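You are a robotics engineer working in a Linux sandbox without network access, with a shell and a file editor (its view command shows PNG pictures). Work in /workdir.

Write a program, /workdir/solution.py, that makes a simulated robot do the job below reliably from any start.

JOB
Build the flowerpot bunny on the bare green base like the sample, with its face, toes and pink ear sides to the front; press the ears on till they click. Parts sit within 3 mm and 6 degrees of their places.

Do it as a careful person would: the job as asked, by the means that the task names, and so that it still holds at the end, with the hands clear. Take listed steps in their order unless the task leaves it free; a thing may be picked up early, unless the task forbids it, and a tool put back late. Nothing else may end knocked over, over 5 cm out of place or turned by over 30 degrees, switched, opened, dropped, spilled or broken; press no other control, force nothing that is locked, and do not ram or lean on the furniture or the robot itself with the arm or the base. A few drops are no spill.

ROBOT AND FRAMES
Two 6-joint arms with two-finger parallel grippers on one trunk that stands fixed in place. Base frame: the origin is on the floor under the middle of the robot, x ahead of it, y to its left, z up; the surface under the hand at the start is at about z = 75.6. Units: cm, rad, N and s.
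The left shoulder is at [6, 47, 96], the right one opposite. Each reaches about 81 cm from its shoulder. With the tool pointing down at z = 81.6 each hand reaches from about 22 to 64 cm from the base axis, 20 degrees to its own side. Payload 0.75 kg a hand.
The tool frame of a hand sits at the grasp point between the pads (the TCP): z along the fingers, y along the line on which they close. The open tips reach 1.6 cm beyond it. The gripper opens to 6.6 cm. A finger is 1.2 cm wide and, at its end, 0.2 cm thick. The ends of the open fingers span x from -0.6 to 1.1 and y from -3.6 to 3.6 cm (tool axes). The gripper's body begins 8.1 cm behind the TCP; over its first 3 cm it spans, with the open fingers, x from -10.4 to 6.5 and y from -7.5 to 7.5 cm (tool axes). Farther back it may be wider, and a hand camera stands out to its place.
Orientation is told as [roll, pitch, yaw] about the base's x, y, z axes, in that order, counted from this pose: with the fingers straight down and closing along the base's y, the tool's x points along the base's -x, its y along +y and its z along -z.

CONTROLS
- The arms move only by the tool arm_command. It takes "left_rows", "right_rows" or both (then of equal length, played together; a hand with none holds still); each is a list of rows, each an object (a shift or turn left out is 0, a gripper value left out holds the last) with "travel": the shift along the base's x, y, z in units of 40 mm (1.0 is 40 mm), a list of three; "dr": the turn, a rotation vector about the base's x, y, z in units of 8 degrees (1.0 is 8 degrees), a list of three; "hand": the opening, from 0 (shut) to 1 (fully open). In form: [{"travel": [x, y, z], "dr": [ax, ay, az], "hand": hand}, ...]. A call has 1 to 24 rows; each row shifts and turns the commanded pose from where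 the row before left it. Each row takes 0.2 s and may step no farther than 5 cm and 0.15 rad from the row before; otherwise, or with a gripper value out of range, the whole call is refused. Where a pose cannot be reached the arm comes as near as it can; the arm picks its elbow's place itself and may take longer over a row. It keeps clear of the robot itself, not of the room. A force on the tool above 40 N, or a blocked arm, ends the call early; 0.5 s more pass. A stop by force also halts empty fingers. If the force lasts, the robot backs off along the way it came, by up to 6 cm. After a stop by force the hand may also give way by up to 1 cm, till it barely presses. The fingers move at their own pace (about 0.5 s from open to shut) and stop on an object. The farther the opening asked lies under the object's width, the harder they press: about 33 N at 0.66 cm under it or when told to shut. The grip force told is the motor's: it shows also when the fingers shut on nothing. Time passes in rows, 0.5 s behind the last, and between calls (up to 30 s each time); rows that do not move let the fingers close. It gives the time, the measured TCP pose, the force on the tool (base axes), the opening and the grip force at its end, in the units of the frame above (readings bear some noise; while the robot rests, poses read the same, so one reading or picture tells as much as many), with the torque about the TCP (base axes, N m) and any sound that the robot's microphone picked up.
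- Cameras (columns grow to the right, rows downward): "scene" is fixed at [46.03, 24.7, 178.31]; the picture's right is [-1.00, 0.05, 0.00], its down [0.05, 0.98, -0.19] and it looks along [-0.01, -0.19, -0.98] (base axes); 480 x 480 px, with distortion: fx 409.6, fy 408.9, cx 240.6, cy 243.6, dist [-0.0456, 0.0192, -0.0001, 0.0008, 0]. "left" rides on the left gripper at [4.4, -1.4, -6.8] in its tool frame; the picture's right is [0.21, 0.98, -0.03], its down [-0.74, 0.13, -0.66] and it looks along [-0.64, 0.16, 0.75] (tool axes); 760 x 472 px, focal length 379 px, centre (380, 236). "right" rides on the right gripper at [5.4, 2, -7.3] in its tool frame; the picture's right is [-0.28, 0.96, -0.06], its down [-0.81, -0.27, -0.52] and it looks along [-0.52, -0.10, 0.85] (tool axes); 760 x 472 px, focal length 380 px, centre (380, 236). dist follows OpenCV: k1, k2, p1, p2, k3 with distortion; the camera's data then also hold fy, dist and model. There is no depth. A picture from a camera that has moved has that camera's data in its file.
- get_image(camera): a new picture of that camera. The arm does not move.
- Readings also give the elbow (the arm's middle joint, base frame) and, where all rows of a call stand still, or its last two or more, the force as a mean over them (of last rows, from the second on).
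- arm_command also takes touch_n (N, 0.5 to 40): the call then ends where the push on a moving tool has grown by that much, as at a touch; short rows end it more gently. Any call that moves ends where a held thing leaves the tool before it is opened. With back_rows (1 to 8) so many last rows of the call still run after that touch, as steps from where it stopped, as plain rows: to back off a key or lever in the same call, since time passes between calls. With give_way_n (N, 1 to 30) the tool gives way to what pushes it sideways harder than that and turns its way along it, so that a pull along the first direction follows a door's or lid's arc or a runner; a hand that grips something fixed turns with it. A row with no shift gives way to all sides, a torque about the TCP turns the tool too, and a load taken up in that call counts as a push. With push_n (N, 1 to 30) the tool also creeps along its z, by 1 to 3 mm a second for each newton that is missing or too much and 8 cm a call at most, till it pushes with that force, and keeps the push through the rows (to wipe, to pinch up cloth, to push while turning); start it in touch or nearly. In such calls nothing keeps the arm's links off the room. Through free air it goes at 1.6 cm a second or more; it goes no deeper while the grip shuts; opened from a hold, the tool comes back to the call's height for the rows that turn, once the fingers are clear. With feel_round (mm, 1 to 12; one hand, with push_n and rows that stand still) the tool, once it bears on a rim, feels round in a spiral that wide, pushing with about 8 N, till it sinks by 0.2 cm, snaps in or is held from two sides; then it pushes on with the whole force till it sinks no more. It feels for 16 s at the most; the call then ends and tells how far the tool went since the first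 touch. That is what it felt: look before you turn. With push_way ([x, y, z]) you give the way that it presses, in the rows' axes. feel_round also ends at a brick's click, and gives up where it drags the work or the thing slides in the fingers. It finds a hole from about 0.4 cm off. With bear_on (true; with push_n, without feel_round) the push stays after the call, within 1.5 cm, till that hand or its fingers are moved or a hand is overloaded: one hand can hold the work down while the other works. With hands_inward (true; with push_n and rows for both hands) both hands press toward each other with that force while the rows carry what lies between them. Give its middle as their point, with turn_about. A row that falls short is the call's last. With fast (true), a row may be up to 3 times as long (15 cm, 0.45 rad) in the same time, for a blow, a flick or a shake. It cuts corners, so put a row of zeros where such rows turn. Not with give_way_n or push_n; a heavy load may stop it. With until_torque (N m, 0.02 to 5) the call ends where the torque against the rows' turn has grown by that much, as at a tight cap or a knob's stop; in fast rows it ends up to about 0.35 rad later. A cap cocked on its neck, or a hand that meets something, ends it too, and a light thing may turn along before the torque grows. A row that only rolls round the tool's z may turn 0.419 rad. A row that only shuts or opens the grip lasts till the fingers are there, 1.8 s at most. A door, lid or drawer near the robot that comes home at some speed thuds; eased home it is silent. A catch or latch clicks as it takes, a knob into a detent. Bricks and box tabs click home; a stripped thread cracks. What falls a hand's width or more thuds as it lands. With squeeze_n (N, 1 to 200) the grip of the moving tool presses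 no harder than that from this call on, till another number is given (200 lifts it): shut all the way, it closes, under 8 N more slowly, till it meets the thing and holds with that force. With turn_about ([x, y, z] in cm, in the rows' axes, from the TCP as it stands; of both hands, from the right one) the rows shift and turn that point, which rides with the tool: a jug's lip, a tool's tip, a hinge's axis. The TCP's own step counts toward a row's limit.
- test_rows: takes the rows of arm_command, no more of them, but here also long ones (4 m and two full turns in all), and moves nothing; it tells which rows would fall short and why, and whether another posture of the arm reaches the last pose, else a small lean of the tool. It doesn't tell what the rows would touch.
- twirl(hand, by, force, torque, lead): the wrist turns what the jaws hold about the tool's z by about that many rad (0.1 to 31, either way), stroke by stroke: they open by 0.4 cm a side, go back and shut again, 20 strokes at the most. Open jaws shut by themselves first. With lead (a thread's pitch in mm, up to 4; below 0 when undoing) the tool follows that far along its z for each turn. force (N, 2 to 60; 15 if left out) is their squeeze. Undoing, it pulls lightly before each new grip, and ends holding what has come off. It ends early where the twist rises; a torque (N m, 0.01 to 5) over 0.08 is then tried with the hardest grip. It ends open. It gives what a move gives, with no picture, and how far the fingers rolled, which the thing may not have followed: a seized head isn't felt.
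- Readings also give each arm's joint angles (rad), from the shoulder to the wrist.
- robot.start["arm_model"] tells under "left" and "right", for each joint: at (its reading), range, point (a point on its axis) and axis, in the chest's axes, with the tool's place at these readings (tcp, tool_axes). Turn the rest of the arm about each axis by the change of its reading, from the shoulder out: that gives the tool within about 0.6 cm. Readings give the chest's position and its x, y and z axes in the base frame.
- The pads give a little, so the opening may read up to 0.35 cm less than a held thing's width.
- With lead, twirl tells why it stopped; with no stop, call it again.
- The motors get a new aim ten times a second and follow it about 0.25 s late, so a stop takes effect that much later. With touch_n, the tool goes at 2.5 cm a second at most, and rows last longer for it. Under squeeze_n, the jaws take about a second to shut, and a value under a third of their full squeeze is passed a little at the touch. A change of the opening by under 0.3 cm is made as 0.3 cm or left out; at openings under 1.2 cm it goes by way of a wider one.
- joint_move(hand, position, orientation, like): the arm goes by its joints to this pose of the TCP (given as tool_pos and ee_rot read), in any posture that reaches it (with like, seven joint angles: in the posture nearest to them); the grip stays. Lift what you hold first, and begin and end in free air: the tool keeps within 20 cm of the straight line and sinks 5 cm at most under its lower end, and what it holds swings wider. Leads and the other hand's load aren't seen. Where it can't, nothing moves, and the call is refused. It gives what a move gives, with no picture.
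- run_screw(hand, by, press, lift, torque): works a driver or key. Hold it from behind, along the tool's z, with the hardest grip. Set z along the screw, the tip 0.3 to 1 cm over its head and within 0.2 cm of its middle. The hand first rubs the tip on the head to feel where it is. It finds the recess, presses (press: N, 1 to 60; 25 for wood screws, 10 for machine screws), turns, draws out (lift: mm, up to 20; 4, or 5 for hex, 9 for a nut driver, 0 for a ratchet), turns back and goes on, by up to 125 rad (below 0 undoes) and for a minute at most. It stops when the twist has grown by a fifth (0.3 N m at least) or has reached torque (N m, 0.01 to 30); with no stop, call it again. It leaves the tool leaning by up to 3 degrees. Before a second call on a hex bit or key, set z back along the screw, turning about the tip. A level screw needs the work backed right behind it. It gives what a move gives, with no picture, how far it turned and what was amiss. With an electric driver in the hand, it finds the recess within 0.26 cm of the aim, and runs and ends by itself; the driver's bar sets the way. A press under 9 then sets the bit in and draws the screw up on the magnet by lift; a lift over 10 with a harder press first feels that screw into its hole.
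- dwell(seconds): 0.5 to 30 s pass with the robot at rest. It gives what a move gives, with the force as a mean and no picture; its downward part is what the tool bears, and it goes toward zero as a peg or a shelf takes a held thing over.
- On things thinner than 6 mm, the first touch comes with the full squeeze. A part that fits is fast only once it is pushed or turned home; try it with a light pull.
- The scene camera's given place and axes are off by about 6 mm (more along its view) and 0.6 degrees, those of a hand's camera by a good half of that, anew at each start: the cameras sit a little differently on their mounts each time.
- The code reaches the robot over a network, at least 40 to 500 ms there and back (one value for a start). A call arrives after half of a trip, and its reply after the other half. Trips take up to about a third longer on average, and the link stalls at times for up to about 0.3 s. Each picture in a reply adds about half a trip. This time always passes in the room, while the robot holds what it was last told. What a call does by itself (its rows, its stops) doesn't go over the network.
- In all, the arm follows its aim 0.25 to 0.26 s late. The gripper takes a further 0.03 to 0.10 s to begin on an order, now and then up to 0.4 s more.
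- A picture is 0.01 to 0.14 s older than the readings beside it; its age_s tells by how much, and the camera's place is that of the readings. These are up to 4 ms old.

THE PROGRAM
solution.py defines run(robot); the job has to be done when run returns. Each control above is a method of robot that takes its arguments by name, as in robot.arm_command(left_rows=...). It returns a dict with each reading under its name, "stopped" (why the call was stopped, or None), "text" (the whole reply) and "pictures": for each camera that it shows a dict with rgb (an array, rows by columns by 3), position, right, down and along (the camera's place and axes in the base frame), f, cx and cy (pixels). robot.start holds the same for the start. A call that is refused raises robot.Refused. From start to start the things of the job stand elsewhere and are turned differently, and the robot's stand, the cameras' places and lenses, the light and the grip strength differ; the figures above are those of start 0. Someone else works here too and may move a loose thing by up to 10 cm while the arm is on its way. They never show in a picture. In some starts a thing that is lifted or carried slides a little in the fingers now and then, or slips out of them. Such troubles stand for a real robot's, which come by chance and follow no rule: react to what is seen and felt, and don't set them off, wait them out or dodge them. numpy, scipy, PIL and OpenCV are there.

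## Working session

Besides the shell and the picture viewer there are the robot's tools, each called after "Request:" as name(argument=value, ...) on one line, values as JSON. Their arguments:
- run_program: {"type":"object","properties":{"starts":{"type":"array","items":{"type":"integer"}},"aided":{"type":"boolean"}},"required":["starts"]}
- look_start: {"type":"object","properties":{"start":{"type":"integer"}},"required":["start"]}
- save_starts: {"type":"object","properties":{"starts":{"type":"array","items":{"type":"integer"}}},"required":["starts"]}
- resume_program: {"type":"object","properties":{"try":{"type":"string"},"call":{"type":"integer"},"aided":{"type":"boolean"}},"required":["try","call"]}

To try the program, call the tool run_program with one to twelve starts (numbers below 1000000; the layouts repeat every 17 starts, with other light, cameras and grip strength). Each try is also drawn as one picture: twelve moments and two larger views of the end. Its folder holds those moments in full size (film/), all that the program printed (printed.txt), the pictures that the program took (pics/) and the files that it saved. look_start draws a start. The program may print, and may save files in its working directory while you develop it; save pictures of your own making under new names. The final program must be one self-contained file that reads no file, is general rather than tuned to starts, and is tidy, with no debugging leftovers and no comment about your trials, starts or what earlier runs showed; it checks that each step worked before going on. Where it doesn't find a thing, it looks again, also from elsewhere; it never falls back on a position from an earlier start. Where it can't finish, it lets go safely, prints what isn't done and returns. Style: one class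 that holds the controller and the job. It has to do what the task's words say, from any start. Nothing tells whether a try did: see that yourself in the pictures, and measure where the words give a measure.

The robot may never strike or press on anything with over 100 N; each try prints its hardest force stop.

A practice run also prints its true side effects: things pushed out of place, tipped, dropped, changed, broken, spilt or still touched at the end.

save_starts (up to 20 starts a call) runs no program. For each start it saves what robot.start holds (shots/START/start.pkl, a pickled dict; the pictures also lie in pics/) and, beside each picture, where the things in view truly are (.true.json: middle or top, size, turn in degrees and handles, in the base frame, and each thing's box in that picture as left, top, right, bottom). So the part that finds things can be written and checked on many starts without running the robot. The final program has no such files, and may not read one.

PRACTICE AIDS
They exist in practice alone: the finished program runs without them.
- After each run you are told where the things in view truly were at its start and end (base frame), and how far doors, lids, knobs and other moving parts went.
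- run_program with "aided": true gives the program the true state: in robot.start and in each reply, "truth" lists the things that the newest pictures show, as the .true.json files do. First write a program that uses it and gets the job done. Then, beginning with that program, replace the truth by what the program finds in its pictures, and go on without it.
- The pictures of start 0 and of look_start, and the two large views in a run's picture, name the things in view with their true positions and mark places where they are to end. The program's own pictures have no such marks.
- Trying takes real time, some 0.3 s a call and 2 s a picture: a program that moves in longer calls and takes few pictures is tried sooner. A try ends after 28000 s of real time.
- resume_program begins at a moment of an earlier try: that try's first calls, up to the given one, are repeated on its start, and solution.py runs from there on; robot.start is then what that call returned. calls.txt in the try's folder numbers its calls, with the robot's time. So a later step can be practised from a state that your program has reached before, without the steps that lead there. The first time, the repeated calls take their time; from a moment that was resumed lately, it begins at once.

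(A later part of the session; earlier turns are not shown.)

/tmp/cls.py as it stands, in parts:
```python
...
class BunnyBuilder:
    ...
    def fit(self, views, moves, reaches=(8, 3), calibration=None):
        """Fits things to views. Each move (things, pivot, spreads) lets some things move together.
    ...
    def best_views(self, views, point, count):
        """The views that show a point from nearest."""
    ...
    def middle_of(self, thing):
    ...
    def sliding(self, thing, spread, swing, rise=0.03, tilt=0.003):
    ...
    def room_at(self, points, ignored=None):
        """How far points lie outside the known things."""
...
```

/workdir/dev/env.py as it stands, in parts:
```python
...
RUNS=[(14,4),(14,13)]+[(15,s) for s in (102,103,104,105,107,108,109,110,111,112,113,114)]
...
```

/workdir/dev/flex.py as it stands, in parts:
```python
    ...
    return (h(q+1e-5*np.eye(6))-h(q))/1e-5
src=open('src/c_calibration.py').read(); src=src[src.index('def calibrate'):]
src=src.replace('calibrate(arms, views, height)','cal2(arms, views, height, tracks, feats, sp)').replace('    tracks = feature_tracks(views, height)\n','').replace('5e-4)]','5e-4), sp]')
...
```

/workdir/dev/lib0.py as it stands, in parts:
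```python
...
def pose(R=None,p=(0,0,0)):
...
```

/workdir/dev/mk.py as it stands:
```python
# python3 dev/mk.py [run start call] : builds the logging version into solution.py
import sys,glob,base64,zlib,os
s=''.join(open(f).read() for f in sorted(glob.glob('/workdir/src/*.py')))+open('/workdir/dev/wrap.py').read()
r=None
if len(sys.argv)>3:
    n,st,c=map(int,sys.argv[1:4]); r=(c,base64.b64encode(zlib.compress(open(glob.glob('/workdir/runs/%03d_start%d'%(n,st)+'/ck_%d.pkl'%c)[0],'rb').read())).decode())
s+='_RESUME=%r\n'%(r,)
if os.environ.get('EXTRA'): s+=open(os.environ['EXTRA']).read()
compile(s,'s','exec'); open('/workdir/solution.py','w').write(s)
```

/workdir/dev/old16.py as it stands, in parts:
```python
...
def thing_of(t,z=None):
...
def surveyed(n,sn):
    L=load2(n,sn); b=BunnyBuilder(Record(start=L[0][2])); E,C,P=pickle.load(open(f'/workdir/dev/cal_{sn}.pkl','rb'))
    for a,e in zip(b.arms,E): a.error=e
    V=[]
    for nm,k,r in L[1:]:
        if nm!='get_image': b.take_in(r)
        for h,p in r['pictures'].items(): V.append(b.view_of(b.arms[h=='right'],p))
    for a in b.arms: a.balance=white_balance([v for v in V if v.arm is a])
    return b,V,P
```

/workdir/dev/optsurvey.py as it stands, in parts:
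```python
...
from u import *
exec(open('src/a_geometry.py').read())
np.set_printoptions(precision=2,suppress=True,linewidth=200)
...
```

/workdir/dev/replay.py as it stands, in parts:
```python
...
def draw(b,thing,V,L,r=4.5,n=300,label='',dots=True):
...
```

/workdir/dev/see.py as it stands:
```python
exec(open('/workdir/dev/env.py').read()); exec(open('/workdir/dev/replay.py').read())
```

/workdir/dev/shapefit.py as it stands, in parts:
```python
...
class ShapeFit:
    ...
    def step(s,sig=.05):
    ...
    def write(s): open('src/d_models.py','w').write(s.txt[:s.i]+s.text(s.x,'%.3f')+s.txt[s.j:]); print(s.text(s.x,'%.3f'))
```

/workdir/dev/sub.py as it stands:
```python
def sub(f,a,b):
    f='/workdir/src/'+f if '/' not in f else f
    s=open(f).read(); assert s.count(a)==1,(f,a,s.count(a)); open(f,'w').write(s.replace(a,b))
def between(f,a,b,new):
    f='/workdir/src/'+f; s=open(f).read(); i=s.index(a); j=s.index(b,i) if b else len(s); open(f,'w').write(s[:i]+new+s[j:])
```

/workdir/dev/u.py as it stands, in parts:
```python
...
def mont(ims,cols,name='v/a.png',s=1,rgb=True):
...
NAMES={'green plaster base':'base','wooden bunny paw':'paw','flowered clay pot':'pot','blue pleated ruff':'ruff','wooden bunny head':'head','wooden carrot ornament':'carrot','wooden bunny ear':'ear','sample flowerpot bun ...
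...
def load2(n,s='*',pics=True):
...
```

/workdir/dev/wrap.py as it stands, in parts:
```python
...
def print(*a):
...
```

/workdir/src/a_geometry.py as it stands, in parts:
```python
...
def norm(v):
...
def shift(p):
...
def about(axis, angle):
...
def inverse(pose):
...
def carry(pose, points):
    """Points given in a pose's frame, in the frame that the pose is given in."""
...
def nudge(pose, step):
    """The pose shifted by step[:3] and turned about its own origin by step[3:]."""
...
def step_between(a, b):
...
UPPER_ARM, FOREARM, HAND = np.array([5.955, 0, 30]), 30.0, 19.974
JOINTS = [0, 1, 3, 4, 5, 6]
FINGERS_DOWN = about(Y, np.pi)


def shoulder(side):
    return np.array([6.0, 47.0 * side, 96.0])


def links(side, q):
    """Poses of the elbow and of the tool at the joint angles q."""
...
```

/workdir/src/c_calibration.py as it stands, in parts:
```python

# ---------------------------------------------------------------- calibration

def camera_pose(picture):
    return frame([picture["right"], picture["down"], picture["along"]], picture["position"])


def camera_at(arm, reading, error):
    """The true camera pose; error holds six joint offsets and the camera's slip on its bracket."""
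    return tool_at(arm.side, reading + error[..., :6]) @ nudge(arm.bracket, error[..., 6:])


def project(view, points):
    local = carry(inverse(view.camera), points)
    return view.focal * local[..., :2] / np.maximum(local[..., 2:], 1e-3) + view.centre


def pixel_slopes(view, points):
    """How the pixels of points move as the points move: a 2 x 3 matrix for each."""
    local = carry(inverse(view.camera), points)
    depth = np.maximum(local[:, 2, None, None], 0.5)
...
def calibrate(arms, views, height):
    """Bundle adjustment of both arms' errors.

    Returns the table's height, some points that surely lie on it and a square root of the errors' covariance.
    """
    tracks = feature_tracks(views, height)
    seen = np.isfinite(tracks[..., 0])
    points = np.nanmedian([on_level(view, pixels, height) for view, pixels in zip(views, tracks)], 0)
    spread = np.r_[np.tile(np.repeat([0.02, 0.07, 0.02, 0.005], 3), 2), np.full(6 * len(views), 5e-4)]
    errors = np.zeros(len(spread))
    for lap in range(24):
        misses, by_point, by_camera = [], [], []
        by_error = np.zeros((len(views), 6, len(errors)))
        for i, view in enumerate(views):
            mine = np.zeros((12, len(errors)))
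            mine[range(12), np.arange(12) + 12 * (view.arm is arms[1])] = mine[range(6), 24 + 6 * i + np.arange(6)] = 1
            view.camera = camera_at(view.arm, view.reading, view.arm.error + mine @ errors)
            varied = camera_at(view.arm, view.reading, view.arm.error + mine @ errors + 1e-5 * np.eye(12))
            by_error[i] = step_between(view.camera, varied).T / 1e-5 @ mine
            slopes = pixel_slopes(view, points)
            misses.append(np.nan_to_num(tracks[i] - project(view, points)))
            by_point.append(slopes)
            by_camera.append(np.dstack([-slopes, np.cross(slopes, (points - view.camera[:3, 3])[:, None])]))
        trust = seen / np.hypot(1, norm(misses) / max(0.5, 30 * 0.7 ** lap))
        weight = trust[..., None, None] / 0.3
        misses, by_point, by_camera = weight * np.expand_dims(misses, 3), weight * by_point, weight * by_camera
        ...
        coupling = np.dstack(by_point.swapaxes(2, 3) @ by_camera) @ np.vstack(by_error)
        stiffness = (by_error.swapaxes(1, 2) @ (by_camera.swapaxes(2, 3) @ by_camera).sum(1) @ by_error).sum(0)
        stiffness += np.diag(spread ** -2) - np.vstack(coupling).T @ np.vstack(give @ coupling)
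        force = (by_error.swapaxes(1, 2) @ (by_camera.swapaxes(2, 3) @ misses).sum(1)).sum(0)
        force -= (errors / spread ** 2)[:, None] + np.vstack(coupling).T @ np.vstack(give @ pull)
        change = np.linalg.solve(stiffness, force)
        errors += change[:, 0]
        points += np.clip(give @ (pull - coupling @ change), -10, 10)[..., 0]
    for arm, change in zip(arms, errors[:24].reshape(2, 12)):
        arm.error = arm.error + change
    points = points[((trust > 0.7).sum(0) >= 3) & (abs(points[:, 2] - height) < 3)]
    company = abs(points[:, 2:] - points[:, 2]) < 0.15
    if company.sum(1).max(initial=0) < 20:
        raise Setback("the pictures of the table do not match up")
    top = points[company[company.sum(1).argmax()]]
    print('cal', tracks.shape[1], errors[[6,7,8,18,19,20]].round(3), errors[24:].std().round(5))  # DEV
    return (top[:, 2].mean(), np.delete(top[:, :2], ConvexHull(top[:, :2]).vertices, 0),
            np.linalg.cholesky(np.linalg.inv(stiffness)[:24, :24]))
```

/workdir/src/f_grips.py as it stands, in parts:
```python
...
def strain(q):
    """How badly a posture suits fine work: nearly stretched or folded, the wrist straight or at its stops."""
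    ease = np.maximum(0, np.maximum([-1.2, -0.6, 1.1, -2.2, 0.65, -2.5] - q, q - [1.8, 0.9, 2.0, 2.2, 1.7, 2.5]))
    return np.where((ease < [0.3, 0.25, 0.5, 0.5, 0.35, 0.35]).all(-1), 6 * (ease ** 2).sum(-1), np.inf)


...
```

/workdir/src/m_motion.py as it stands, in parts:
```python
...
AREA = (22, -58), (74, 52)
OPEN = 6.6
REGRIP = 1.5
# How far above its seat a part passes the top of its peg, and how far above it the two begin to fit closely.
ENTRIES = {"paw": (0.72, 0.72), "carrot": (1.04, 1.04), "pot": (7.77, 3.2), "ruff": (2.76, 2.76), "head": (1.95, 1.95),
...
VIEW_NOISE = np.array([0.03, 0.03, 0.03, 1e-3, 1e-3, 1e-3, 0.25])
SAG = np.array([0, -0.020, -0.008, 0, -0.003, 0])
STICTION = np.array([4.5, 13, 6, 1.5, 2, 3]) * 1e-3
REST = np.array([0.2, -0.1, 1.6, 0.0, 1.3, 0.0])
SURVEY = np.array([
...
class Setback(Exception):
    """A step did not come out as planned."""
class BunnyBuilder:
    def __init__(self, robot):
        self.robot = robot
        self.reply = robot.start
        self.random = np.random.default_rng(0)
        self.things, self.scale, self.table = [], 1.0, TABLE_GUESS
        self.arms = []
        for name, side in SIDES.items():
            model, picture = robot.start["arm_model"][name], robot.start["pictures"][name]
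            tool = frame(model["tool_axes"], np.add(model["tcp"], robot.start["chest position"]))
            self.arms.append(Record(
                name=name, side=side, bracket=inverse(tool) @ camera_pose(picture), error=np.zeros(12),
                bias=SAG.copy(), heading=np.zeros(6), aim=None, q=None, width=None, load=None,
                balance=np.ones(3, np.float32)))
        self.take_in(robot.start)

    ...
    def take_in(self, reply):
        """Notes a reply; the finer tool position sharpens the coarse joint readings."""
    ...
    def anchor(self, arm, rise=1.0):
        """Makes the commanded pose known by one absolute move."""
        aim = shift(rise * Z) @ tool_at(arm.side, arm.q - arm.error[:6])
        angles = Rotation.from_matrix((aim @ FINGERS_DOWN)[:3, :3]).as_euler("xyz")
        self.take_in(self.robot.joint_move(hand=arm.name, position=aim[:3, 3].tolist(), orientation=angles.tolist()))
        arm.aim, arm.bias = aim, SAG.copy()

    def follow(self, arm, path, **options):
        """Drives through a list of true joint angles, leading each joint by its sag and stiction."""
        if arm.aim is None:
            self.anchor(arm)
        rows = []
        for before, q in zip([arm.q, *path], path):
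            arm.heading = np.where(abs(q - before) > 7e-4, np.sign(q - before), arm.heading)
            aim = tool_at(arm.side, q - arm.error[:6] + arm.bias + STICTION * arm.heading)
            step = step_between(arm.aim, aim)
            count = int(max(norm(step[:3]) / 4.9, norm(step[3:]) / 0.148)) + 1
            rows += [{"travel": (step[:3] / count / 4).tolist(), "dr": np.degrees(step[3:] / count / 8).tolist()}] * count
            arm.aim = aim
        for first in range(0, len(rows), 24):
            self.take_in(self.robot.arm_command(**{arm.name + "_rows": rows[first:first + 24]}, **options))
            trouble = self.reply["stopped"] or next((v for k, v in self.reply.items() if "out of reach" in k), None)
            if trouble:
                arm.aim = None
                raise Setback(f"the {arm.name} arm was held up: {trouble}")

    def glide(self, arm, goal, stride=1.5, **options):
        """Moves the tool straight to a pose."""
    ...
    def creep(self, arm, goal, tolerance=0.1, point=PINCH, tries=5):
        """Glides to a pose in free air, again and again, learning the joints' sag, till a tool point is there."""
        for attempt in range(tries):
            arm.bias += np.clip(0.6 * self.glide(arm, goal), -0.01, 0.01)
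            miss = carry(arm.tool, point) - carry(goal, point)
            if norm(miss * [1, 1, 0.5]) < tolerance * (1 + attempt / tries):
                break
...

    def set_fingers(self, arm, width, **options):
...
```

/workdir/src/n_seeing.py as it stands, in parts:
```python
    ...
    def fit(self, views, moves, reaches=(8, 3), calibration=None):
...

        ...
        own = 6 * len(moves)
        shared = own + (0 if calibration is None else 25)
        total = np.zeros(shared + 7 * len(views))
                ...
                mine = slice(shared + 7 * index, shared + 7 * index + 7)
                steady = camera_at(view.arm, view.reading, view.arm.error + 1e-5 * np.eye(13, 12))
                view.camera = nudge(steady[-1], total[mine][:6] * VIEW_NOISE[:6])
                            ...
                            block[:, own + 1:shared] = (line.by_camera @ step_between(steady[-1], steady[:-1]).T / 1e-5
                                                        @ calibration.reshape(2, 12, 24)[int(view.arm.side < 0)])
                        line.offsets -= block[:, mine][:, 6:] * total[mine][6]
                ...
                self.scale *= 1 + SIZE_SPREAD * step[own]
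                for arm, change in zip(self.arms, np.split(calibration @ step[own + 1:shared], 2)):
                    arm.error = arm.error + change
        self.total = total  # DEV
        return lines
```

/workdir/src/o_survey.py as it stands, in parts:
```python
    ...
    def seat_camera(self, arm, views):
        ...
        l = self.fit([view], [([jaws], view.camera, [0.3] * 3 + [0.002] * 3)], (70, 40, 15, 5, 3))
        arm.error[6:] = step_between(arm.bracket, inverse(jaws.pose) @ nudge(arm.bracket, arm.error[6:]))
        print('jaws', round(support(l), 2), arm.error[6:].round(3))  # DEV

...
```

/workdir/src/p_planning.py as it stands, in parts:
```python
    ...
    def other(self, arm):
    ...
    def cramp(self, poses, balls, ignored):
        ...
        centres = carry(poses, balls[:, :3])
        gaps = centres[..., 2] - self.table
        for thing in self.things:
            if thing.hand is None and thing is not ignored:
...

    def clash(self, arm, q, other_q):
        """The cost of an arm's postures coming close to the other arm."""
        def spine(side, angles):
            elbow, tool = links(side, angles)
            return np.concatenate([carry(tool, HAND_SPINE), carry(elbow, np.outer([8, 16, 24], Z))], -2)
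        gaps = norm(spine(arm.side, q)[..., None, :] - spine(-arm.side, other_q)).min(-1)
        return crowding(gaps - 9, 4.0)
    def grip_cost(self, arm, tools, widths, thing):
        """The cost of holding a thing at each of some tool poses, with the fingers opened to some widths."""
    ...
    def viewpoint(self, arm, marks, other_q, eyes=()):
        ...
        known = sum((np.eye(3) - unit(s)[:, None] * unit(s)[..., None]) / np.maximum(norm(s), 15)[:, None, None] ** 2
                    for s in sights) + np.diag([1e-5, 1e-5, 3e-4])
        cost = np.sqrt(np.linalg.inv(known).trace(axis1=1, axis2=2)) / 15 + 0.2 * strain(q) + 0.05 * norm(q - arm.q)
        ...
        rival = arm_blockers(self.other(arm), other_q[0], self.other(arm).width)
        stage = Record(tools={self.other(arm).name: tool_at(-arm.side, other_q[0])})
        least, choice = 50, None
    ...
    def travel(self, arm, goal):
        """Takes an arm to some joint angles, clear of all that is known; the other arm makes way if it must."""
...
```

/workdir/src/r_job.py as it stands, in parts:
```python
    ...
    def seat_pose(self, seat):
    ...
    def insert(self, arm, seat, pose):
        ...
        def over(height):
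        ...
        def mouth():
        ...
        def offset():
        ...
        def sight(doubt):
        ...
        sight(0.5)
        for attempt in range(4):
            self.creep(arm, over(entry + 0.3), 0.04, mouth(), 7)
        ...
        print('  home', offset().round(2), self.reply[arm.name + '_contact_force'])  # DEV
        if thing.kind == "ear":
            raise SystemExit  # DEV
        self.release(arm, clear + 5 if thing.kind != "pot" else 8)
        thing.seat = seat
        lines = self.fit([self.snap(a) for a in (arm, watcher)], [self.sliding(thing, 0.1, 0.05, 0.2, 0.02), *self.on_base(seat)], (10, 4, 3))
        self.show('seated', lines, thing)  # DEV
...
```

View /workdir/start0/pics/000_scene.png

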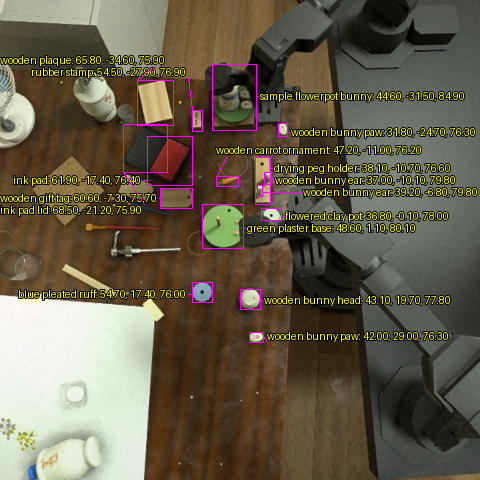

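```bash
cd /workdir && cp -r src /tmp/src_016 && cp -r src dev/src_016 && cat > /tmp/e.py <<'EOF'
exec(open('/workdir/dev/sub.py').read())
import re,glob
between('a_geometry.py','def shoulder(side):',None,'''def links(arm, q):
    """Poses of the elbow and of the tool at the joint angles q."""
    q = np.moveaxis(q, -1, 0)
    elbow = arm.root @ about(Z, -arm.side * q[0]) @ about(Y, q[1]) @ shift(UPPER_ARM) @ about(Y, q[2])
    wrist = elbow @ shift(FOREARM * Z) @ about(Z, -arm.side * q[3]) @ about(Y, q[4]) @ about(Z, -arm.side * q[5])
    return elbow, wrist @ shift(HAND * Z)


def tool_at(arm, q):
    return links(arm, q)[1]


def jacobian(arm, q):
    return step_between(tool_at(arm, q), tool_at(arm, q + 1e-5 * np.eye(6))).T / 1e-5


def joints_for(arm, tool):
    """Joint angles, elbow up, for a tool pose; out of reach the arm comes out stretched."""
    tool = inverse(arm.root) @ tool
    wrist = carry(tool, -HAND * Z)
    upper, crook = norm(UPPER_ARM), np.arctan2(UPPER_ARM[0], UPPER_ARM[2])
    bend = np.arccos(np.clip((norm(wrist) ** 2 - upper ** 2 - FOREARM ** 2) / (2 * upper * FOREARM), -1, 1))
    swing = np.arctan2(wrist[..., 1], wrist[..., 0])
    lean = (np.arctan2(norm(wrist[..., :2]), wrist[..., 2]) - crook
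            - np.arctan2(FOREARM * np.sin(bend), upper + FOREARM * np.cos(bend)))
    rest = about(Y, -lean - bend - crook) @ about(Z, -swing) @ tool
    return np.stack([-arm.side * swing, lean, bend + crook, -arm.side * np.arctan2(rest[..., 1, 2], rest[..., 0, 2]),
                     np.arccos(np.clip(rest[..., 2, 2], -1, 1)),
                     -arm.side * np.arctan2(rest[..., 2, 1], -rest[..., 2, 0])], -1)


def joint_steps(arm, start, goal, stride):
    """Even steps through joint space, each moving the tool by a stride at most."""
    tools = tool_at(arm, np.linspace(start, goal, 9))
    steps = 8 * step_between(tools[:-1], tools[1:])
    count = int(max(norm(steps[:, :3]).max() / stride, norm(steps[:, 3:]).max() / 0.14))
    return np.linspace(start, goal, count + 2)[1:]


def lead(arm, q, heading):
    """How far each joint's command has to run ahead of it, against the arm's weight and the joint's friction."""
    elbow, tool = links(arm, q + 1e-5 * np.eye(7, 6))
    height = 0.35 * elbow[:, 2, 3] + 0.6 * carry(tool, -HAND * Z)[:, 2] + 0.3 * tool[:, 2, 3]
    load = (height[:6] - height[6]) / 1e-5
    return SAG * load + (STICTION + LOADED_STICTION * abs(load)) * heading
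''')
sub('a_geometry.py','FINGERS_DOWN = about(Y, np.pi)\n','''FINGERS_DOWN = about(Y, np.pi)
SHOULDER = np.array([6.0, 47.0, 96.0])
SAG = np.array([0, 0.421, 0.34, 1.45, 1.22, 0]) * 1e-3
STICTION, LOADED_STICTION = np.array([[4.2, 0, 7.6, 2.1, 1.7, 5.4], [0, 0.26, 0, 0, 0, 0]]) * 1e-3
''')
for f in glob.glob('/workdir/src/[b-z]*.py'):
    s=open(f).read()
    s=re.sub(r'\b(tool_at|joints_for|links|jacobian|joint_steps)\((\w+)\.side,',r'\1(\2,',s)
    open(f,'w').write(s)
between('c_calibration.py','def camera_at','def project','''def camera_at(arm, reading, error):
    """The true camera pose at some joint readings, given the arm's errors."""
    skewed = Record(side=arm.side, root=nudge(arm.plain.root, error[..., 12:]))
    return tool_at(skewed, reading + error[..., :6]) @ nudge(arm.bracket, error[..., 6:12])


def amend(arms, changes):
    for arm, change in zip(arms, np.split(changes, 2)):
        arm.error = arm.error + change
        arm.root = nudge(arm.plain.root, arm.error[12:])


''')
sub('c_calibration.py','''calibration

def camera_pose''','''calibration
# An arm's errors are its joints' offsets, its camera's slip on the bracket and the skew of its root.

ERROR_SPREAD = np.array([0.02] * 3 + [0.07] * 3 + [0.02] * 3 + [0.005] * 3 + [0.1] * 3 + [0.006, 0.006, 1e-4])
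ERRORS = len(ERROR_SPREAD)


def camera_pose''')
f='c_calibration.py'
sub(f,'np.tile(np.repeat([0.02, 0.07, 0.02, 0.005], 3), 2)','ERROR_SPREAD, ERROR_SPREAD')
sub(f,'''np.zeros((12, len(errors)))
            mine[range(12), np.arange(12) + 12 * (view.arm is arms[1])] = mine[range(6), 24 + 6 * i + np.arange(6)] = 1''','''np.eye(ERRORS, len(errors), ERRORS * (view.arm is arms[1]))
            mine[:6] += np.eye(6, len(errors), 2 * ERRORS + 6 * i)''')
sub(f,'1e-5 * np.eye(12)','1e-5 * np.eye(ERRORS)')
sub(f,'''    for arm, change in zip(arms, errors[:24].reshape(2, 12)):
        arm.error = arm.error + change
''','''    amend(arms, errors[:2 * ERRORS])
''')
sub(f,"errors[[6,7,8,18,19,20]].round(3), errors[24:].std().round(5))","errors[12:18].round(3), errors[30:36].round(3), errors[36:].std().round(5))")
sub(f,'[:24, :24]','[:2 * ERRORS, :2 * ERRORS]')
sub('f_grips.py','arm.error[6:]','arm.error[6:12]')
f='m_motion.py'
sub(f,'''SAG = np.array([0, -0.020, -0.008, 0, -0.003, 0])
STICTION = np.array([4.5, 13, 6, 1.5, 2, 3]) * 1e-3
''','')
sub(f,'''            self.arms.append(Record(
                name=name, side=side, bracket=inverse(tool) @ camera_pose(picture), error=np.zeros(12),
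                bias=SAG.copy(), heading=np.zeros(6), aim=None, q=None, width=None, load=None,
''','''            plain = Record(side=side, root=shift(SHOULDER * [1, side, 1]))
            self.arms.append(Record(
                **vars(plain), plain=plain, name=name, bracket=inverse(tool) @ camera_pose(picture),
                error=np.zeros(ERRORS), bias=np.zeros(6), heading=np.zeros(6), aim=None, load=None,
''')
sub(f,'tool_at(arm, q)[:3, 3]','tool_at(arm.plain, q)[:3, 3]')
sub(f,'tool_at(arm, arm.q - arm.error[:6])','tool_at(arm.plain, arm.q - arm.error[:6])')
sub(f,'arm.aim, arm.bias = aim, SAG.copy()','arm.aim = aim')
sub(f,'tool_at(arm, q - arm.error[:6] + arm.bias + STICTION * arm.heading)','tool_at(arm.plain, q - arm.error[:6] + arm.bias + lead(arm, q, arm.heading))')
f='n_seeing.py'
sub(f,'joints_for(arm, camera_pose','joints_for(arm.plain, camera_pose')
sub(f,'else 25)','else 1 + 2 * ERRORS)')
sub(f,'np.eye(13, 12)','np.eye(ERRORS + 1, ERRORS)')
sub(f,'calibration.reshape(2, 12, 24)','np.split(calibration, 2)')
sub(f,'''                for arm, change in zip(self.arms, np.split(calibration @ step[own + 1:shared], 2)):
                    arm.error = arm.error + change
''','''                amend(self.arms, calibration @ step[own + 1:shared])
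''')
sub('o_survey.py','arm.error[6:] = step_between(arm.bracket, inverse(jaws.pose) @ nudge(arm.bracket, arm.error[6:]))','arm.error[6:12] = step_between(arm.bracket, inverse(jaws.pose) @ nudge(arm.bracket, arm.error[6:12]))')
sub('o_survey.py','arm.error[6:].round','arm.error[6:12].round')
f='p_planning.py'
sub(f,'arm.error[6:]','arm.error[6:12]')
sub(f,'def spine(side, angles):\n            elbow, tool = links(side, angles)','def spine(owner, angles):\n            elbow, tool = links(owner, angles)')
sub(f,'spine(arm.side, q)[..., None, :] - spine(-arm.side, other_q)','spine(arm, q)[..., None, :] - spine(self.other(arm), other_q)')
sub(f,'tool_at(-arm.side, other_q[0])','tool_at(self.other(arm), other_q[0])')
EOF
python3 /tmp/e.py; grep -n "\.side" src/[b-z]*.py; cat dev/t_find.py dev/all_find.sh
```

```text
src/c_calibration.py:15:    skewed = Record(side=arm.side, root=nudge(arm.plain.root, error[..., 12:]))
src/n_seeing.py:75:                                                        @ np.split(calibration, 2)[int(view.arm.side < 0)])
exec(open('dev/env.py').read()); exec(open('dev/old16.py').read())
np.set_printoptions(legacy='1.25'); SC=pickle.load(open('dev/scales.pkl','rb'))
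for r in eval(sys.argv[1]):
    b,V,P=surveyed(*r)
    for a in b.arms: a.error=np.zeros(12)
    V=[b.register(v) for v in V]; t0=time.time(); b.take_stock(V); o=[]; D=[]
    for t in [thing_of(t) for t in b.robot.start['truth'] if t['name'] in NAMES]:
        k=t.kind.replace('plinth','sample'); d=min([step_between(t.pose,x.pose) for x in b.things if x.kind==k]+[np.full(6,99)],key=lambda d:norm(d[:3]))
        if k!='carrot': D.append(d[:3])
        o.append('%s %.2f/%.0f'%(k[:3],norm(d[:3]),np.degrees(d[5])*(k not in('pot','ruff','holder'))))
    print('==',r[1],'t %.0f'%(time.time()-t0),'scale %.3f'%(b.scale/SC[r[1]%17]),np.median(D,0).round(2),np.std(D,0).round(2),*o,flush=True)
    for v in V: v.rims.clear()
    pickle.dump((b,V),open(f'/tmp/stock_{r[1]}.pkl','wb'))
(OMP_NUM_THREADS=1 python3 dev/t_find.py "RUNS[0::2]" > /tmp/o1 2>&1 &  OMP_NUM_THREADS=1 python3 dev/t_find.py "RUNS[1::2]" > /tmp/o2 2>&1; wait); grep -h '==\|Error' /tmp/o1 /tmp/o2 | cut -c1-8,26-; for k in holder carrot ear; do cat /tmp/o1 /tmp/o2 | grep "find $k" | tr -d "',[]" | sed 's/0\././g; s/find [a-z]*//; s/\(others [^ ]* [^ ]*\).*/\1/; s/others/x/' | tr '\n' '|'; echo; done
```

```bash
cd /workdir && sed -i 's/    for a,e in zip(b.arms,E): a.error=e//' dev/old16.py && sed -i 's/    for a in b.arms: a.error=np.zeros(12)//' dev/t_find.py && time bash dev/all_find.sh 2>&1 | head -14 | cut -c1-190; grep -h '^cal' /tmp/o1 /tmp/o2
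```

```text
== 4 t 4.51 -0.44 -0.17] [0.12 0.06 0.02] bas 0.72/-1 paw 0.70/-1 paw 0.66/-1 pot 0.79/0 ruf 0.90/-0 hea 0.82/-0 car 6.19/160 ear 0.59/-0 ear 0.60/-1 sam 0.60/-1 hol 0.68/-0
== 102 t-0.5  -0.77 -0.04] [0.31 0.11 0.04] bas 0.99/-1 paw 0.80/-1 paw 1.07/-2 pot 0.84/0 ruf 0.97/-0 hea 0.76/-1 car 1.03/-2 ear 0.98/-2 ear 0.95/-0 hol 0.92/0 sam 1.35/-1
== 104 t-0.36 -0.19 -0.02] [0.04 0.04 0.03] bas 0.45/-1 paw 0.36/-0 paw 0.40/-0 pot 0.37/-0 ruf 0.40/0 hea 0.38/-0 car 0.43/1 ear 0.37/0 ear 0.41/-1 sam 0.47/-1 hol 0.42/-0
== 107 t-0.78  0.28 -0.1 ] [0.04 0.05 0.03] bas 0.89/-0 paw 0.75/0 paw 0.85/-0 pot 0.87/0 ruf 0.88/-0 hea 0.92/0 car 0.86/2 ear 0.79/0 ear 0.82/2 hol 0.77/-0 sam 0.79/-0
== 109 t-0.1  -0.53  0.17] [0.11 0.05 0.03] bas 0.63/-0 paw 0.54/-1 paw 0.50/-1 pot 0.55/0 ruf 0.55/-0 hea 0.60/-0 car 0.64/1 ear 0.56/-1 ear 0.60/-2 hol 0.51/0 sam 0.64/-1
== 111 t 0.17  0.42 -0.28] [0.23 0.09 0.02] bas 0.56/1 paw 0.52/1 paw 0.38/0 pot 0.62/-0 ruf 0.60/-0 hea 0.39/1 car 0.51/2 ear 0.60/0 ear 0.64/0 hol 0.61/-0 sam 0.80/1
== 113 t 0.06 -0.35 -0.02] [0.16 0.05 0.03] bas 0.35/-1 paw 0.32/-1 paw 0.47/-0 pot 0.48/0 ruf 0.49/0 hea 0.31/-0 car 0.32/-2 ear 0.38/-1 ear 0.37/-1 hol 0.33/0 sam 0.43/-1
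== 13 t 0.11 -0.32  0.47] [0.1  0.07 0.03] bas 0.59/0 paw 0.56/-0 paw 0.51/-0 pot 0.54/0 ruf 0.55/0 hea 0.58/0 car 0.81/0 ear 0.59/-0 ear 0.58/-1 hol 0.62/-0 sam 0.70/-1
== 103 t0.17 0.54 0.3 ] [0.18 0.08 0.03] bas 0.65/0 paw 0.59/1 paw 0.62/-0 pot 0.77/0 ruf 0.73/0 hea 0.56/1 car 0.84/-1 ear 0.65/-0 ear 0.68/-2 hol 0.67/-0 sam 0.80/0
== 105 t-0.45 -0.2   0.24] [0.11 0.05 0.03] bas 0.53/-0 paw 0.62/-0 paw 0.47/-1 pot 0.48/0 ruf 0.43/0 hea 0.57/-0 car 0.58/1 ear 0.56/1 ear 0.63/0 hol 0.57/0 sam 0.73/-1
== 108 t-0.11 -0.12  0.4 ] [0.11 0.06 0.03] bas 0.43/0 paw 0.46/-1 paw 0.46/0 pot 0.41/-0 ruf 0.33/0 hea 0.44/-1 car 0.52/-2 ear 0.44/-2 ear 0.46/-2 hol 0.44/0 sam 0.51/-1
== 110 t-0.27 -0.33  0.06] [0.06 0.04 0.03] bas 0.41/-0 paw 0.28/0 paw 0.44/-1 pot 0.37/0 ruf 0.43/0 hea 0.41/0 car 0.31/-2 ear 0.44/0 ear 0.45/2 hol 0.41/0 sam 0.51/-0
== 112 t-0.05 -0.17 -0.12] [0.07 0.06 0.03] bas 0.23/-1 paw 0.14/-0 paw 0.16/1 pot 0.24/-0 ruf 0.22/-0 hea 0.21/-1 car 0.14/-2 ear 0.25/-2 ear 0.24/1 hol 0.23/0 sam 0.34/-0
== 114 t 0.09 -0.24  0.04] [0.03 0.03 0.04] bas 0.24/1 paw 0.21/0 paw 0.24/0 pot 0.25/-0 ruf 0.29/0 hea 0.29/0 car 0.32/-1 ear 0.27/-1 ear 0.28/-0 hol 0.24/-0 sam 0.27/-0
cal 579 [ 0.002  0.047  0.014 -0.003  0.002  0.   ] [-0.002 -0.047 -0.013 -0.002 -0.002  0.   ] 0.00017
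cal 487 [-0.005 -0.01   0.016 -0.003 -0.    -0.   ] [ 0.005  0.01  -0.016 -0.002  0.    -0.   ] 0.00025
cal 612 [-0.     0.094  0.005 -0.003 -0.002  0.   ] [ 0.    -0.094 -0.005  0.001  0.002 -0.   ] 0.00018
cal 826 [-0.004 -0.036 -0.008  0.003 -0.005 -0.   ] [ 0.004  0.036  0.008  0.     0.005 -0.   ] 0.0002
cal 608 [ 0.003  0.035  0.019 -0.004 -0.006  0.   ] [-0.003 -0.035 -0.019 -0.003  0.006  0.   ] 0.00015
cal 466 [ 0.011 -0.016  0.013 -0.001 -0.002  0.   ] [-0.011  0.016 -0.013 -0.004  0.002  0.   ] 0.00019
cal 555 [-0.006 -0.011  0.007 -0.    -0.006 -0.   ] [ 0.006  0.011 -0.007 -0.002  0.006 -0.   ] 0.00057
cal 518 [ 0.001 -0.045  0.01   0.001  0.004 -0.   ] [-0.001  0.045 -0.01  -0.004 -0.004  0.   ] 0.00019
cal 433 [ 0.003 -0.146 -0.029  0.008  0.005 -0.   ] [-0.003  0.145  0.029  0.001 -0.005  0.   ] 0.00015
cal 438 [-0.003  0.19   0.007 -0.004 -0.006  0.   ] [ 0.003 -0.19  -0.007  0.001  0.006 -0.   ] 0.0002
cal 636 [-0.006  0.141 -0.003 -0.001  0.004 -0.   ] [ 0.006 -0.141  0.003  0.002 -0.004 -0.   ] 0.00018
cal 457 [ 0.004 -0.067  0.014 -0.001  0.004  0.   ] [-0.004  0.067 -0.013 -0.003 -0.004  0.   ] 0.00024
cal 508 [-0.002 -0.143 -0.002  0.002 -0.007 -0.   ] [ 0.002  0.143  0.001 -0.002  0.007  0.   ] 0.00022
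cal 498 [ 0.004 -0.13   0.01   0.    -0.002 -0.   ] [-0.004  0.131 -0.009 -0.004  0.002  0.   ] 0.00018
real	5m45.754s
user	10m48.042s
sys	0m23.028s
```

```bash
cd /workdir && grep -h '==' /tmp/o1 /tmp/o2 | cut -c1-28 | tr '\n' ' '; head -13 /tmp/o1 | cut -c1-150; cat > /tmp/a.py <<'EOF'
exec(open('dev/env.py').read()); exec(open('dev/old16.py').read())
for r in RUNS:
    b,V=pickle.load(open(f'/tmp/stock_{r[1]}.pkl','rb')); A=[];B=[];K=[]
    for t in [thing_of(t) for t in b.robot.start['truth'] if t['name'] in NAMES]:
        k=t.kind.replace('plinth','sample')
        if k=='carrot': continue
        x=min([x for x in b.things if x.kind==k],key=lambda x:norm(x.pose[:3,3]-t.pose[:3,3])); A.append(t.pose[:2,3]); B.append(x.pose[:2,3]); K.append(k)
    A=np.array(A)@[1,1j];B=np.array(B)@[1,1j];A-=A.mean();B-=B.mean(); s=(B*A.conj()).sum()/(abs(A)**2).sum()
    print(r[1],'scale %.4f yaw %.2f'%(abs(s),np.degrees(np.angle(s))),abs(B-s*A).round(2))
EOF
python3 /tmp/a.py
```

```text
== 4 t 47 scale 1.002 [ 0.51 == 102 t 48 scale 1.006 [-0. == 104 t 48 scale 1.001 [-0. == 107 t 52 scale 1.002 [-0. == 109 t 54 scale 1.003 [-0. == 111 t 50 scale 1.003 [ 0. == 113 t 43 scale 1.002 [ 0. == 13 t 47 scale 1.005 [-0.1 == 103 t 50 scale 1.001 [0.1 == 105 t 44 scale 1.002 [-0. == 108 t 45 scale 1.002 [-0. == 110 t 49 scale 1.003 [-0. == 112 t 47 scale 1.003 [-0. == 114 t 47 scale 1.002 [ 0. jaws 0.83 [-0.222 -0.283 -0.128 -0.     0.003 -0.001]
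jaws 0.81 [-0.763  0.096  0.034 -0.001 -0.001 -0.003]
cal 579 [ 0.002  0.047  0.014 -0.003  0.002  0.   ] [-0.002 -0.047 -0.013 -0.002 -0.002  0.   ] 0.00017
find base ['0.62/0.58'] others ['0.15/0.24', '0.09/0.23', '0.09/0.23', '0.09/0.19', '0.07/0.17', '0.08/0.16']
find sample ['0.49/0.30'] others []
find holder ['0.70/0.33'] others ['0.28/0.32']
find head ['0.73/0.57'] others ['0.19/0.35', '0.18/0.35', '0.18/0.34', '0.16/0.30', '0.14/0.29']
find pot ['0.52/0.56'] others ['0.12/0.35', '0.15/0.32', '0.11/0.32', '0.15/0.25', '0.13/0.25']
find ruff ['0.54/0.50'] others ['0.19/0.32', '0.11/0.32', '0.18/0.31', '0.08/0.31', '0.16/0.26', '0.13/0.24']
find carrot ['0.60/0.48'] others ['0.31/0.34', '0.31/0.31']
find paw ['0.56/0.39', '0.55/0.58'] others ['0.12/0.33', '0.16/0.32']
find ear ['0.43/0.31', '0.38/0.32'] others ['0.15/0.22', '0.12/0.18', '0.11/0.16', '0.10/0.16', '0.07/0.16', '0.05/0.15']
== 4 t 47 scale 1.002 [ 0.51 -0.44 -0.17] [0.12 0.06 0.02] bas 0.72/-1 paw 0.70/-1 paw 0.66/-1 pot 0.79/0 ruf 0.90/-0 hea 0.82/-0 car 6.19/160 ear 0.5
4 scale 1.0009 yaw -0.40 [0.03 0.03 0.01 0.01 0.01 0.01 0.07 0.09 0.05 0.05]
13 scale 1.0026 yaw -0.29 [0.07 0.04 0.05 0.04 0.09 0.1  0.02 0.06 0.03 0.07]
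102 scale 1.0018 yaw -0.94 [0.   0.05 0.04 0.04 0.02 0.04 0.08 0.   0.05 0.05]
103 scale 1.0011 yaw 0.60 [0.03 0.03 0.05 0.02 0.03 0.   0.01 0.03 0.02 0.02]
104 scale 1.0000 yaw -0.14 [0.05 0.01 0.02 0.02 0.06 0.04 0.05 0.02 0.04 0.06]
105 scale 0.9998 yaw -0.32 [0.04 0.03 0.04 0.   0.03 0.04 0.04 0.02 0.07 0.01]
107 scale 1.0008 yaw 0.16 [0.06 0.06 0.04 0.04 0.03 0.01 0.04 0.03 0.04 0.04]
108 scale 1.0018 yaw -0.32 [0.05 0.02 0.07 0.01 0.05 0.08 0.07 0.07 0.04 0.07]
109 scale 1.0006 yaw -0.33 [0.04 0.06 0.05 0.03 0.04 0.02 0.   0.02 0.07 0.04]
110 scale 1.0013 yaw -0.20 [0.04 0.04 0.01 0.03 0.04 0.05 0.02 0.02 0.04 0.01]
111 scale 1.0014 yaw 0.73 [0.03 0.04 0.04 0.01 0.07 0.05 0.02 0.03 0.02 0.02]
112 scale 1.0020 yaw -0.24 [0.04 0.06 0.04 0.06 0.05 0.03 0.06 0.03 0.02 0.02]
113 scale 1.0001 yaw -0.47 [0.06 0.05 0.02 0.04 0.01 0.05 0.05 0.04 0.02 0.04]
114 scale 1.0001 yaw -0.03 [0.01 0.06 0.04 0.02 0.04 0.03 0.06 0.06 0.03 0.01]
```

```bash
cd /workdir && cat > /tmp/a.py <<'EOF'
exec(open('dev/env.py').read())
for r in RUNS+[(16,104),(16,105),(16,110)]:
    L=load2(*r,False); last={}
    for i,(n,k,x) in enumerate(L[:60]):
        for t in x.get('truth') or []:
            if t['name'] in NAMES and NAMES[t['name']] not in('ear','paw'):
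                if t['name'] in last and norm(np.subtract(last[t['name']][1],t['centre']))>1: print(r,i,x['time'],t['name'],last[t['name']],t['centre'],t['yaw'],x['left_tool_pos'],x['right_tool_pos'])
                last[t['name']]=i,t['centre'],t['yaw']
EOF
python3 /tmp/a.py
```

```text
(no output)
```

```bash
cd /workdir && cat > /tmp/a.py <<'EOF'
exec(open('dev/env.py').read()); exec(open('dev/replay.py').read())
b,V=pickle.load(open(f'/tmp/stock_4.pkl','rb'))
print([t for t in b.robot.start['truth'] if 'carrot' in t['name']])
t=[t for t in b.things if t.kind=='carrot'][0]; print(b.middle_of(t),t.pose[:3,2])
W=b.best_views(V,b.middle_of(t),4); L=b.fit(W,[b.sliding(t,.1,.05)]); mont(draw(b,t,W,L,n=220),4)
EOF
python3 /tmp/a.py
```

```text
[{'name': 'wooden carrot ornament', 'centre': [49.3, -32.2, 76.3], 'size': [1.5, 1.5, 6.1], 'yaw': 123.0, 'tilt': 84, 'foot_top_z': [75.1, 77.6]}]
[ 49.709 -32.633  76.112] [-0.969 -0.226  0.096]
```

View /workdir/v/a.png

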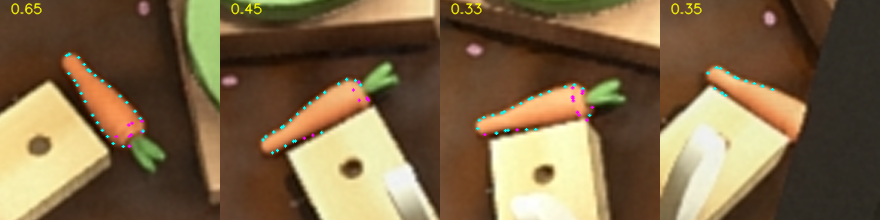

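```bash
cd /workdir && cat > /tmp/e.py <<'EOF'
exec(open('/workdir/dev/sub.py').read())
sub('f_grips.py','[1.8, 0.9, 2.0, 2.2, 1.7, 2.5]','[1.15, 0.9, 2.0, 2.2, 1.7, 2.5]')
sub('f_grips.py','ease < [0.3,','ease < [0.25,')
sub('m_motion.py','0.6 * self.glide','0.35 * self.glide')
sub('p_planning.py','gaps = centres[..., 2] - self.table\n','gaps = np.minimum(centres[..., 2] - self.table, centres[..., 0] - TRUNK_FRONT)\n')
sub('m_motion.py','OPEN = 6.6\n','OPEN = 6.6\nTRUNK_FRONT = 14\n')
sub('p_planning.py','np.diag([1e-5, 1e-5, 3e-4])','np.diag([1e-5, 1e-5, 1.5e-3])')
f='r_job.py'
between(f,'        for attempt in range(4):','        if thing.kind == "ear":','''        def attempt_entry(aside, radius):
            goal = shift(aside) @ over(0)
            self.creep(arm, shift((entry + 0.3) * Z) @ goal, 0.1, mouth(), 3)
            part = np.linspace(0, 1, 21)
            spiral = carry(about(Z, 5 * np.pi * part + self.random.uniform(0, 7)), X) * radius * (0.3 + 0.7 * part[:, None])
            spiral[-1] = 0
            self.follow(arm, list(joints_for(arm, shift(spiral + np.outer(entry + 0.1 - 0.8 * part ** 0.6, Z)) @ goal)))
            return offset()[2] < entry - 0.4

        self.trial(locals())  # DEV
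        for attempt in range(8):
            entered = attempt_entry(0 * X, 0.15 + 0.02 * attempt)
            print('  down', (offset() - entry * Z).round(2), self.reply[arm.name + '_contact_force'])  # DEV
            if entered:
                break
            self.creep(arm, over(entry + 0.5), 0.2, mouth())
            sight(0.5)
        else:
            raise Setback(f"the {thing.kind} does not go on")
        self.glide(arm, over(-0.4), 0.4)
        print('  home', offset().round(2), self.reply[arm.name + '_contact_force'])  # DEV
        sight(0.5)  # DEV
''')
sub(f,'            raise SystemExit  # DEV\n','            self.press(locals())  # DEV\n')
sub(f,'        thing.seat = seat\n','        thing.seat, thing.pose = seat, self.seat_pose(seat) @ spin\n')
EOF
python3 /tmp/e.py; cat > dev/x1.py <<'EOF'

def _rows(b,arm,aim,n=2,**k):
    st=step_between(arm.aim,aim); arm.aim=aim
    b.take_in(b.robot.arm_command(**{arm.name+'_rows':[{'travel':(st[:3]/n/4).tolist(),'dr':np.degrees(st[3:]/n/8).tolist()}]*n+[{}]*2},**k))
    if b.reply['stopped']: arm.aim=None; raise Setback(b.reply['stopped'])
_ts=BunnyBuilder.take_stock
def _ts2(b,views):
    _ts(b,views); D=[]
    for arm in b.arms:
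        P=np.c_[b.bare[:,:2],np.full(len(b.bare),b.table)]; P=P[(b.room_at(P+Z)>5)&(b.bare[:,2]>6)][::7]
        T=(shift(P)[:,None]@about(Z,np.arange(8)*np.pi/4)@FINGERS_DOWN@about(Y,.4)@shift([-.31,0,-1.66])).reshape(-1,4,4)
        c=b.grip_cost(arm,T,np.full(len(T),1.),None)+b.random.uniform(0,.3,len(T))
        if not len(c) or c.min()>2: continue
        T=T[c.argmin()]
        b.set_fingers(arm,0); b.travel(arm,joints_for(arm,shift(3*Z)@T)); b.glide(arm,shift(-.3*Z)@T,.5); a0=arm.aim
        try:
            for d in [(0,0,-.5),(0,0,-1),(0,0,-1.5),(0,0,-2),(0,0,-3),(.4,0,-3),(.8,0,-3),(0,0,-3),(-.8,0,-3),(0,0,-3),(0,.8,-3),(0,0,-3),(0,-.8,-3),(0,0,-3),(0,0,-3.6),(0,0,-2),(0,0,-1)]:
                _rows(b,arm,shift(d)@a0); r=b.reply
                D.append((arm.side,d,arm.q,joints_for(arm.plain,arm.aim)+arm.error[:6]-arm.q-lead(arm,arm.q,0),jacobian(arm,arm.q),r[arm.name+'_mean force'],r[arm.name+'_torque'],arm.tool))
        except Setback as e: print('stop',e)
        b.glide(arm,shift(4*Z)@T); b.set_fingers(arm,OPEN); b.travel(arm,REST)
    _pk.dump(D,open('stiff.pkl','wb'))
BunnyBuilder.take_stock=_ts2
def _trial(b,L):
    g=Record(**L); arm=g.arm
    if g.thing.kind=='ear' and g.seat==7: return
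    for m in ['plain',.1,.2,.3,'feel']:
        o=[]
        for r in (0,0,.1,.1,.2):
            if m=='feel' and (r!=.1 or g.thing.kind=='ear'): continue
            aside=carry(about(Z,b.random.uniform(0,7)),X*r)
            b.glide(arm,shift((g.entry+.9-g.offset()[2])*Z)@arm.tool)
            if m in('plain','feel'):
                b.creep(arm,shift(aside)@g.over(g.entry+.3),.1,g.mouth(),3)
                if m=='plain': b.glide(arm,shift(aside)@g.over(g.entry-.7),.2)
                else:
                    b.take_in(b.robot.arm_command(**{arm.name+'_rows':[{}]*2},push_n=8,push_way=[0,0,-1],feel_round=4)); print('  FEEL',{k:v for k,v in b.reply.items() if k not in b.robot.start and 'mean' not in k},b.reply['stopped'])
            else: g.attempt_entry(aside,m)
            o.append(('%3.0f %3.0f %3.0f|'%tuple(100*(g.offset()-g.entry*Z))))
            if m=='feel': b.anchor(arm,.5)
        print('  TRIAL',g.thing.kind,'%5s'%m,*o)
        b.glide(arm,shift((g.entry+.9-g.offset()[2])*Z)@arm.tool); b.creep(arm,g.over(g.entry+.5),.2,g.mouth()); g.sight(1)
def _press(b,L):
    g=Record(**L); arm=g.arm; T=arm.tool
    for n in (6,12,18,25):
        b.take_in(b.robot.arm_command(**{arm.name+'_rows':[{}]*10},push_n=n,push_way=[0,0,-1]))
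        print('  PRESS',n,{k:v for k,v in b.reply.items() if k not in b.robot.start},b.reply['stopped'],step_between(T,arm.tool).round(3),arm.width); g.sight(1)
    b.set_fingers(arm,2); b.anchor(arm,1.)
BunnyBuilder.trial=_trial; BunnyBuilder.press=_press
EOF
EXTRA=dev/x1.py python3 dev/mk.py
```

```text
(no output)
```

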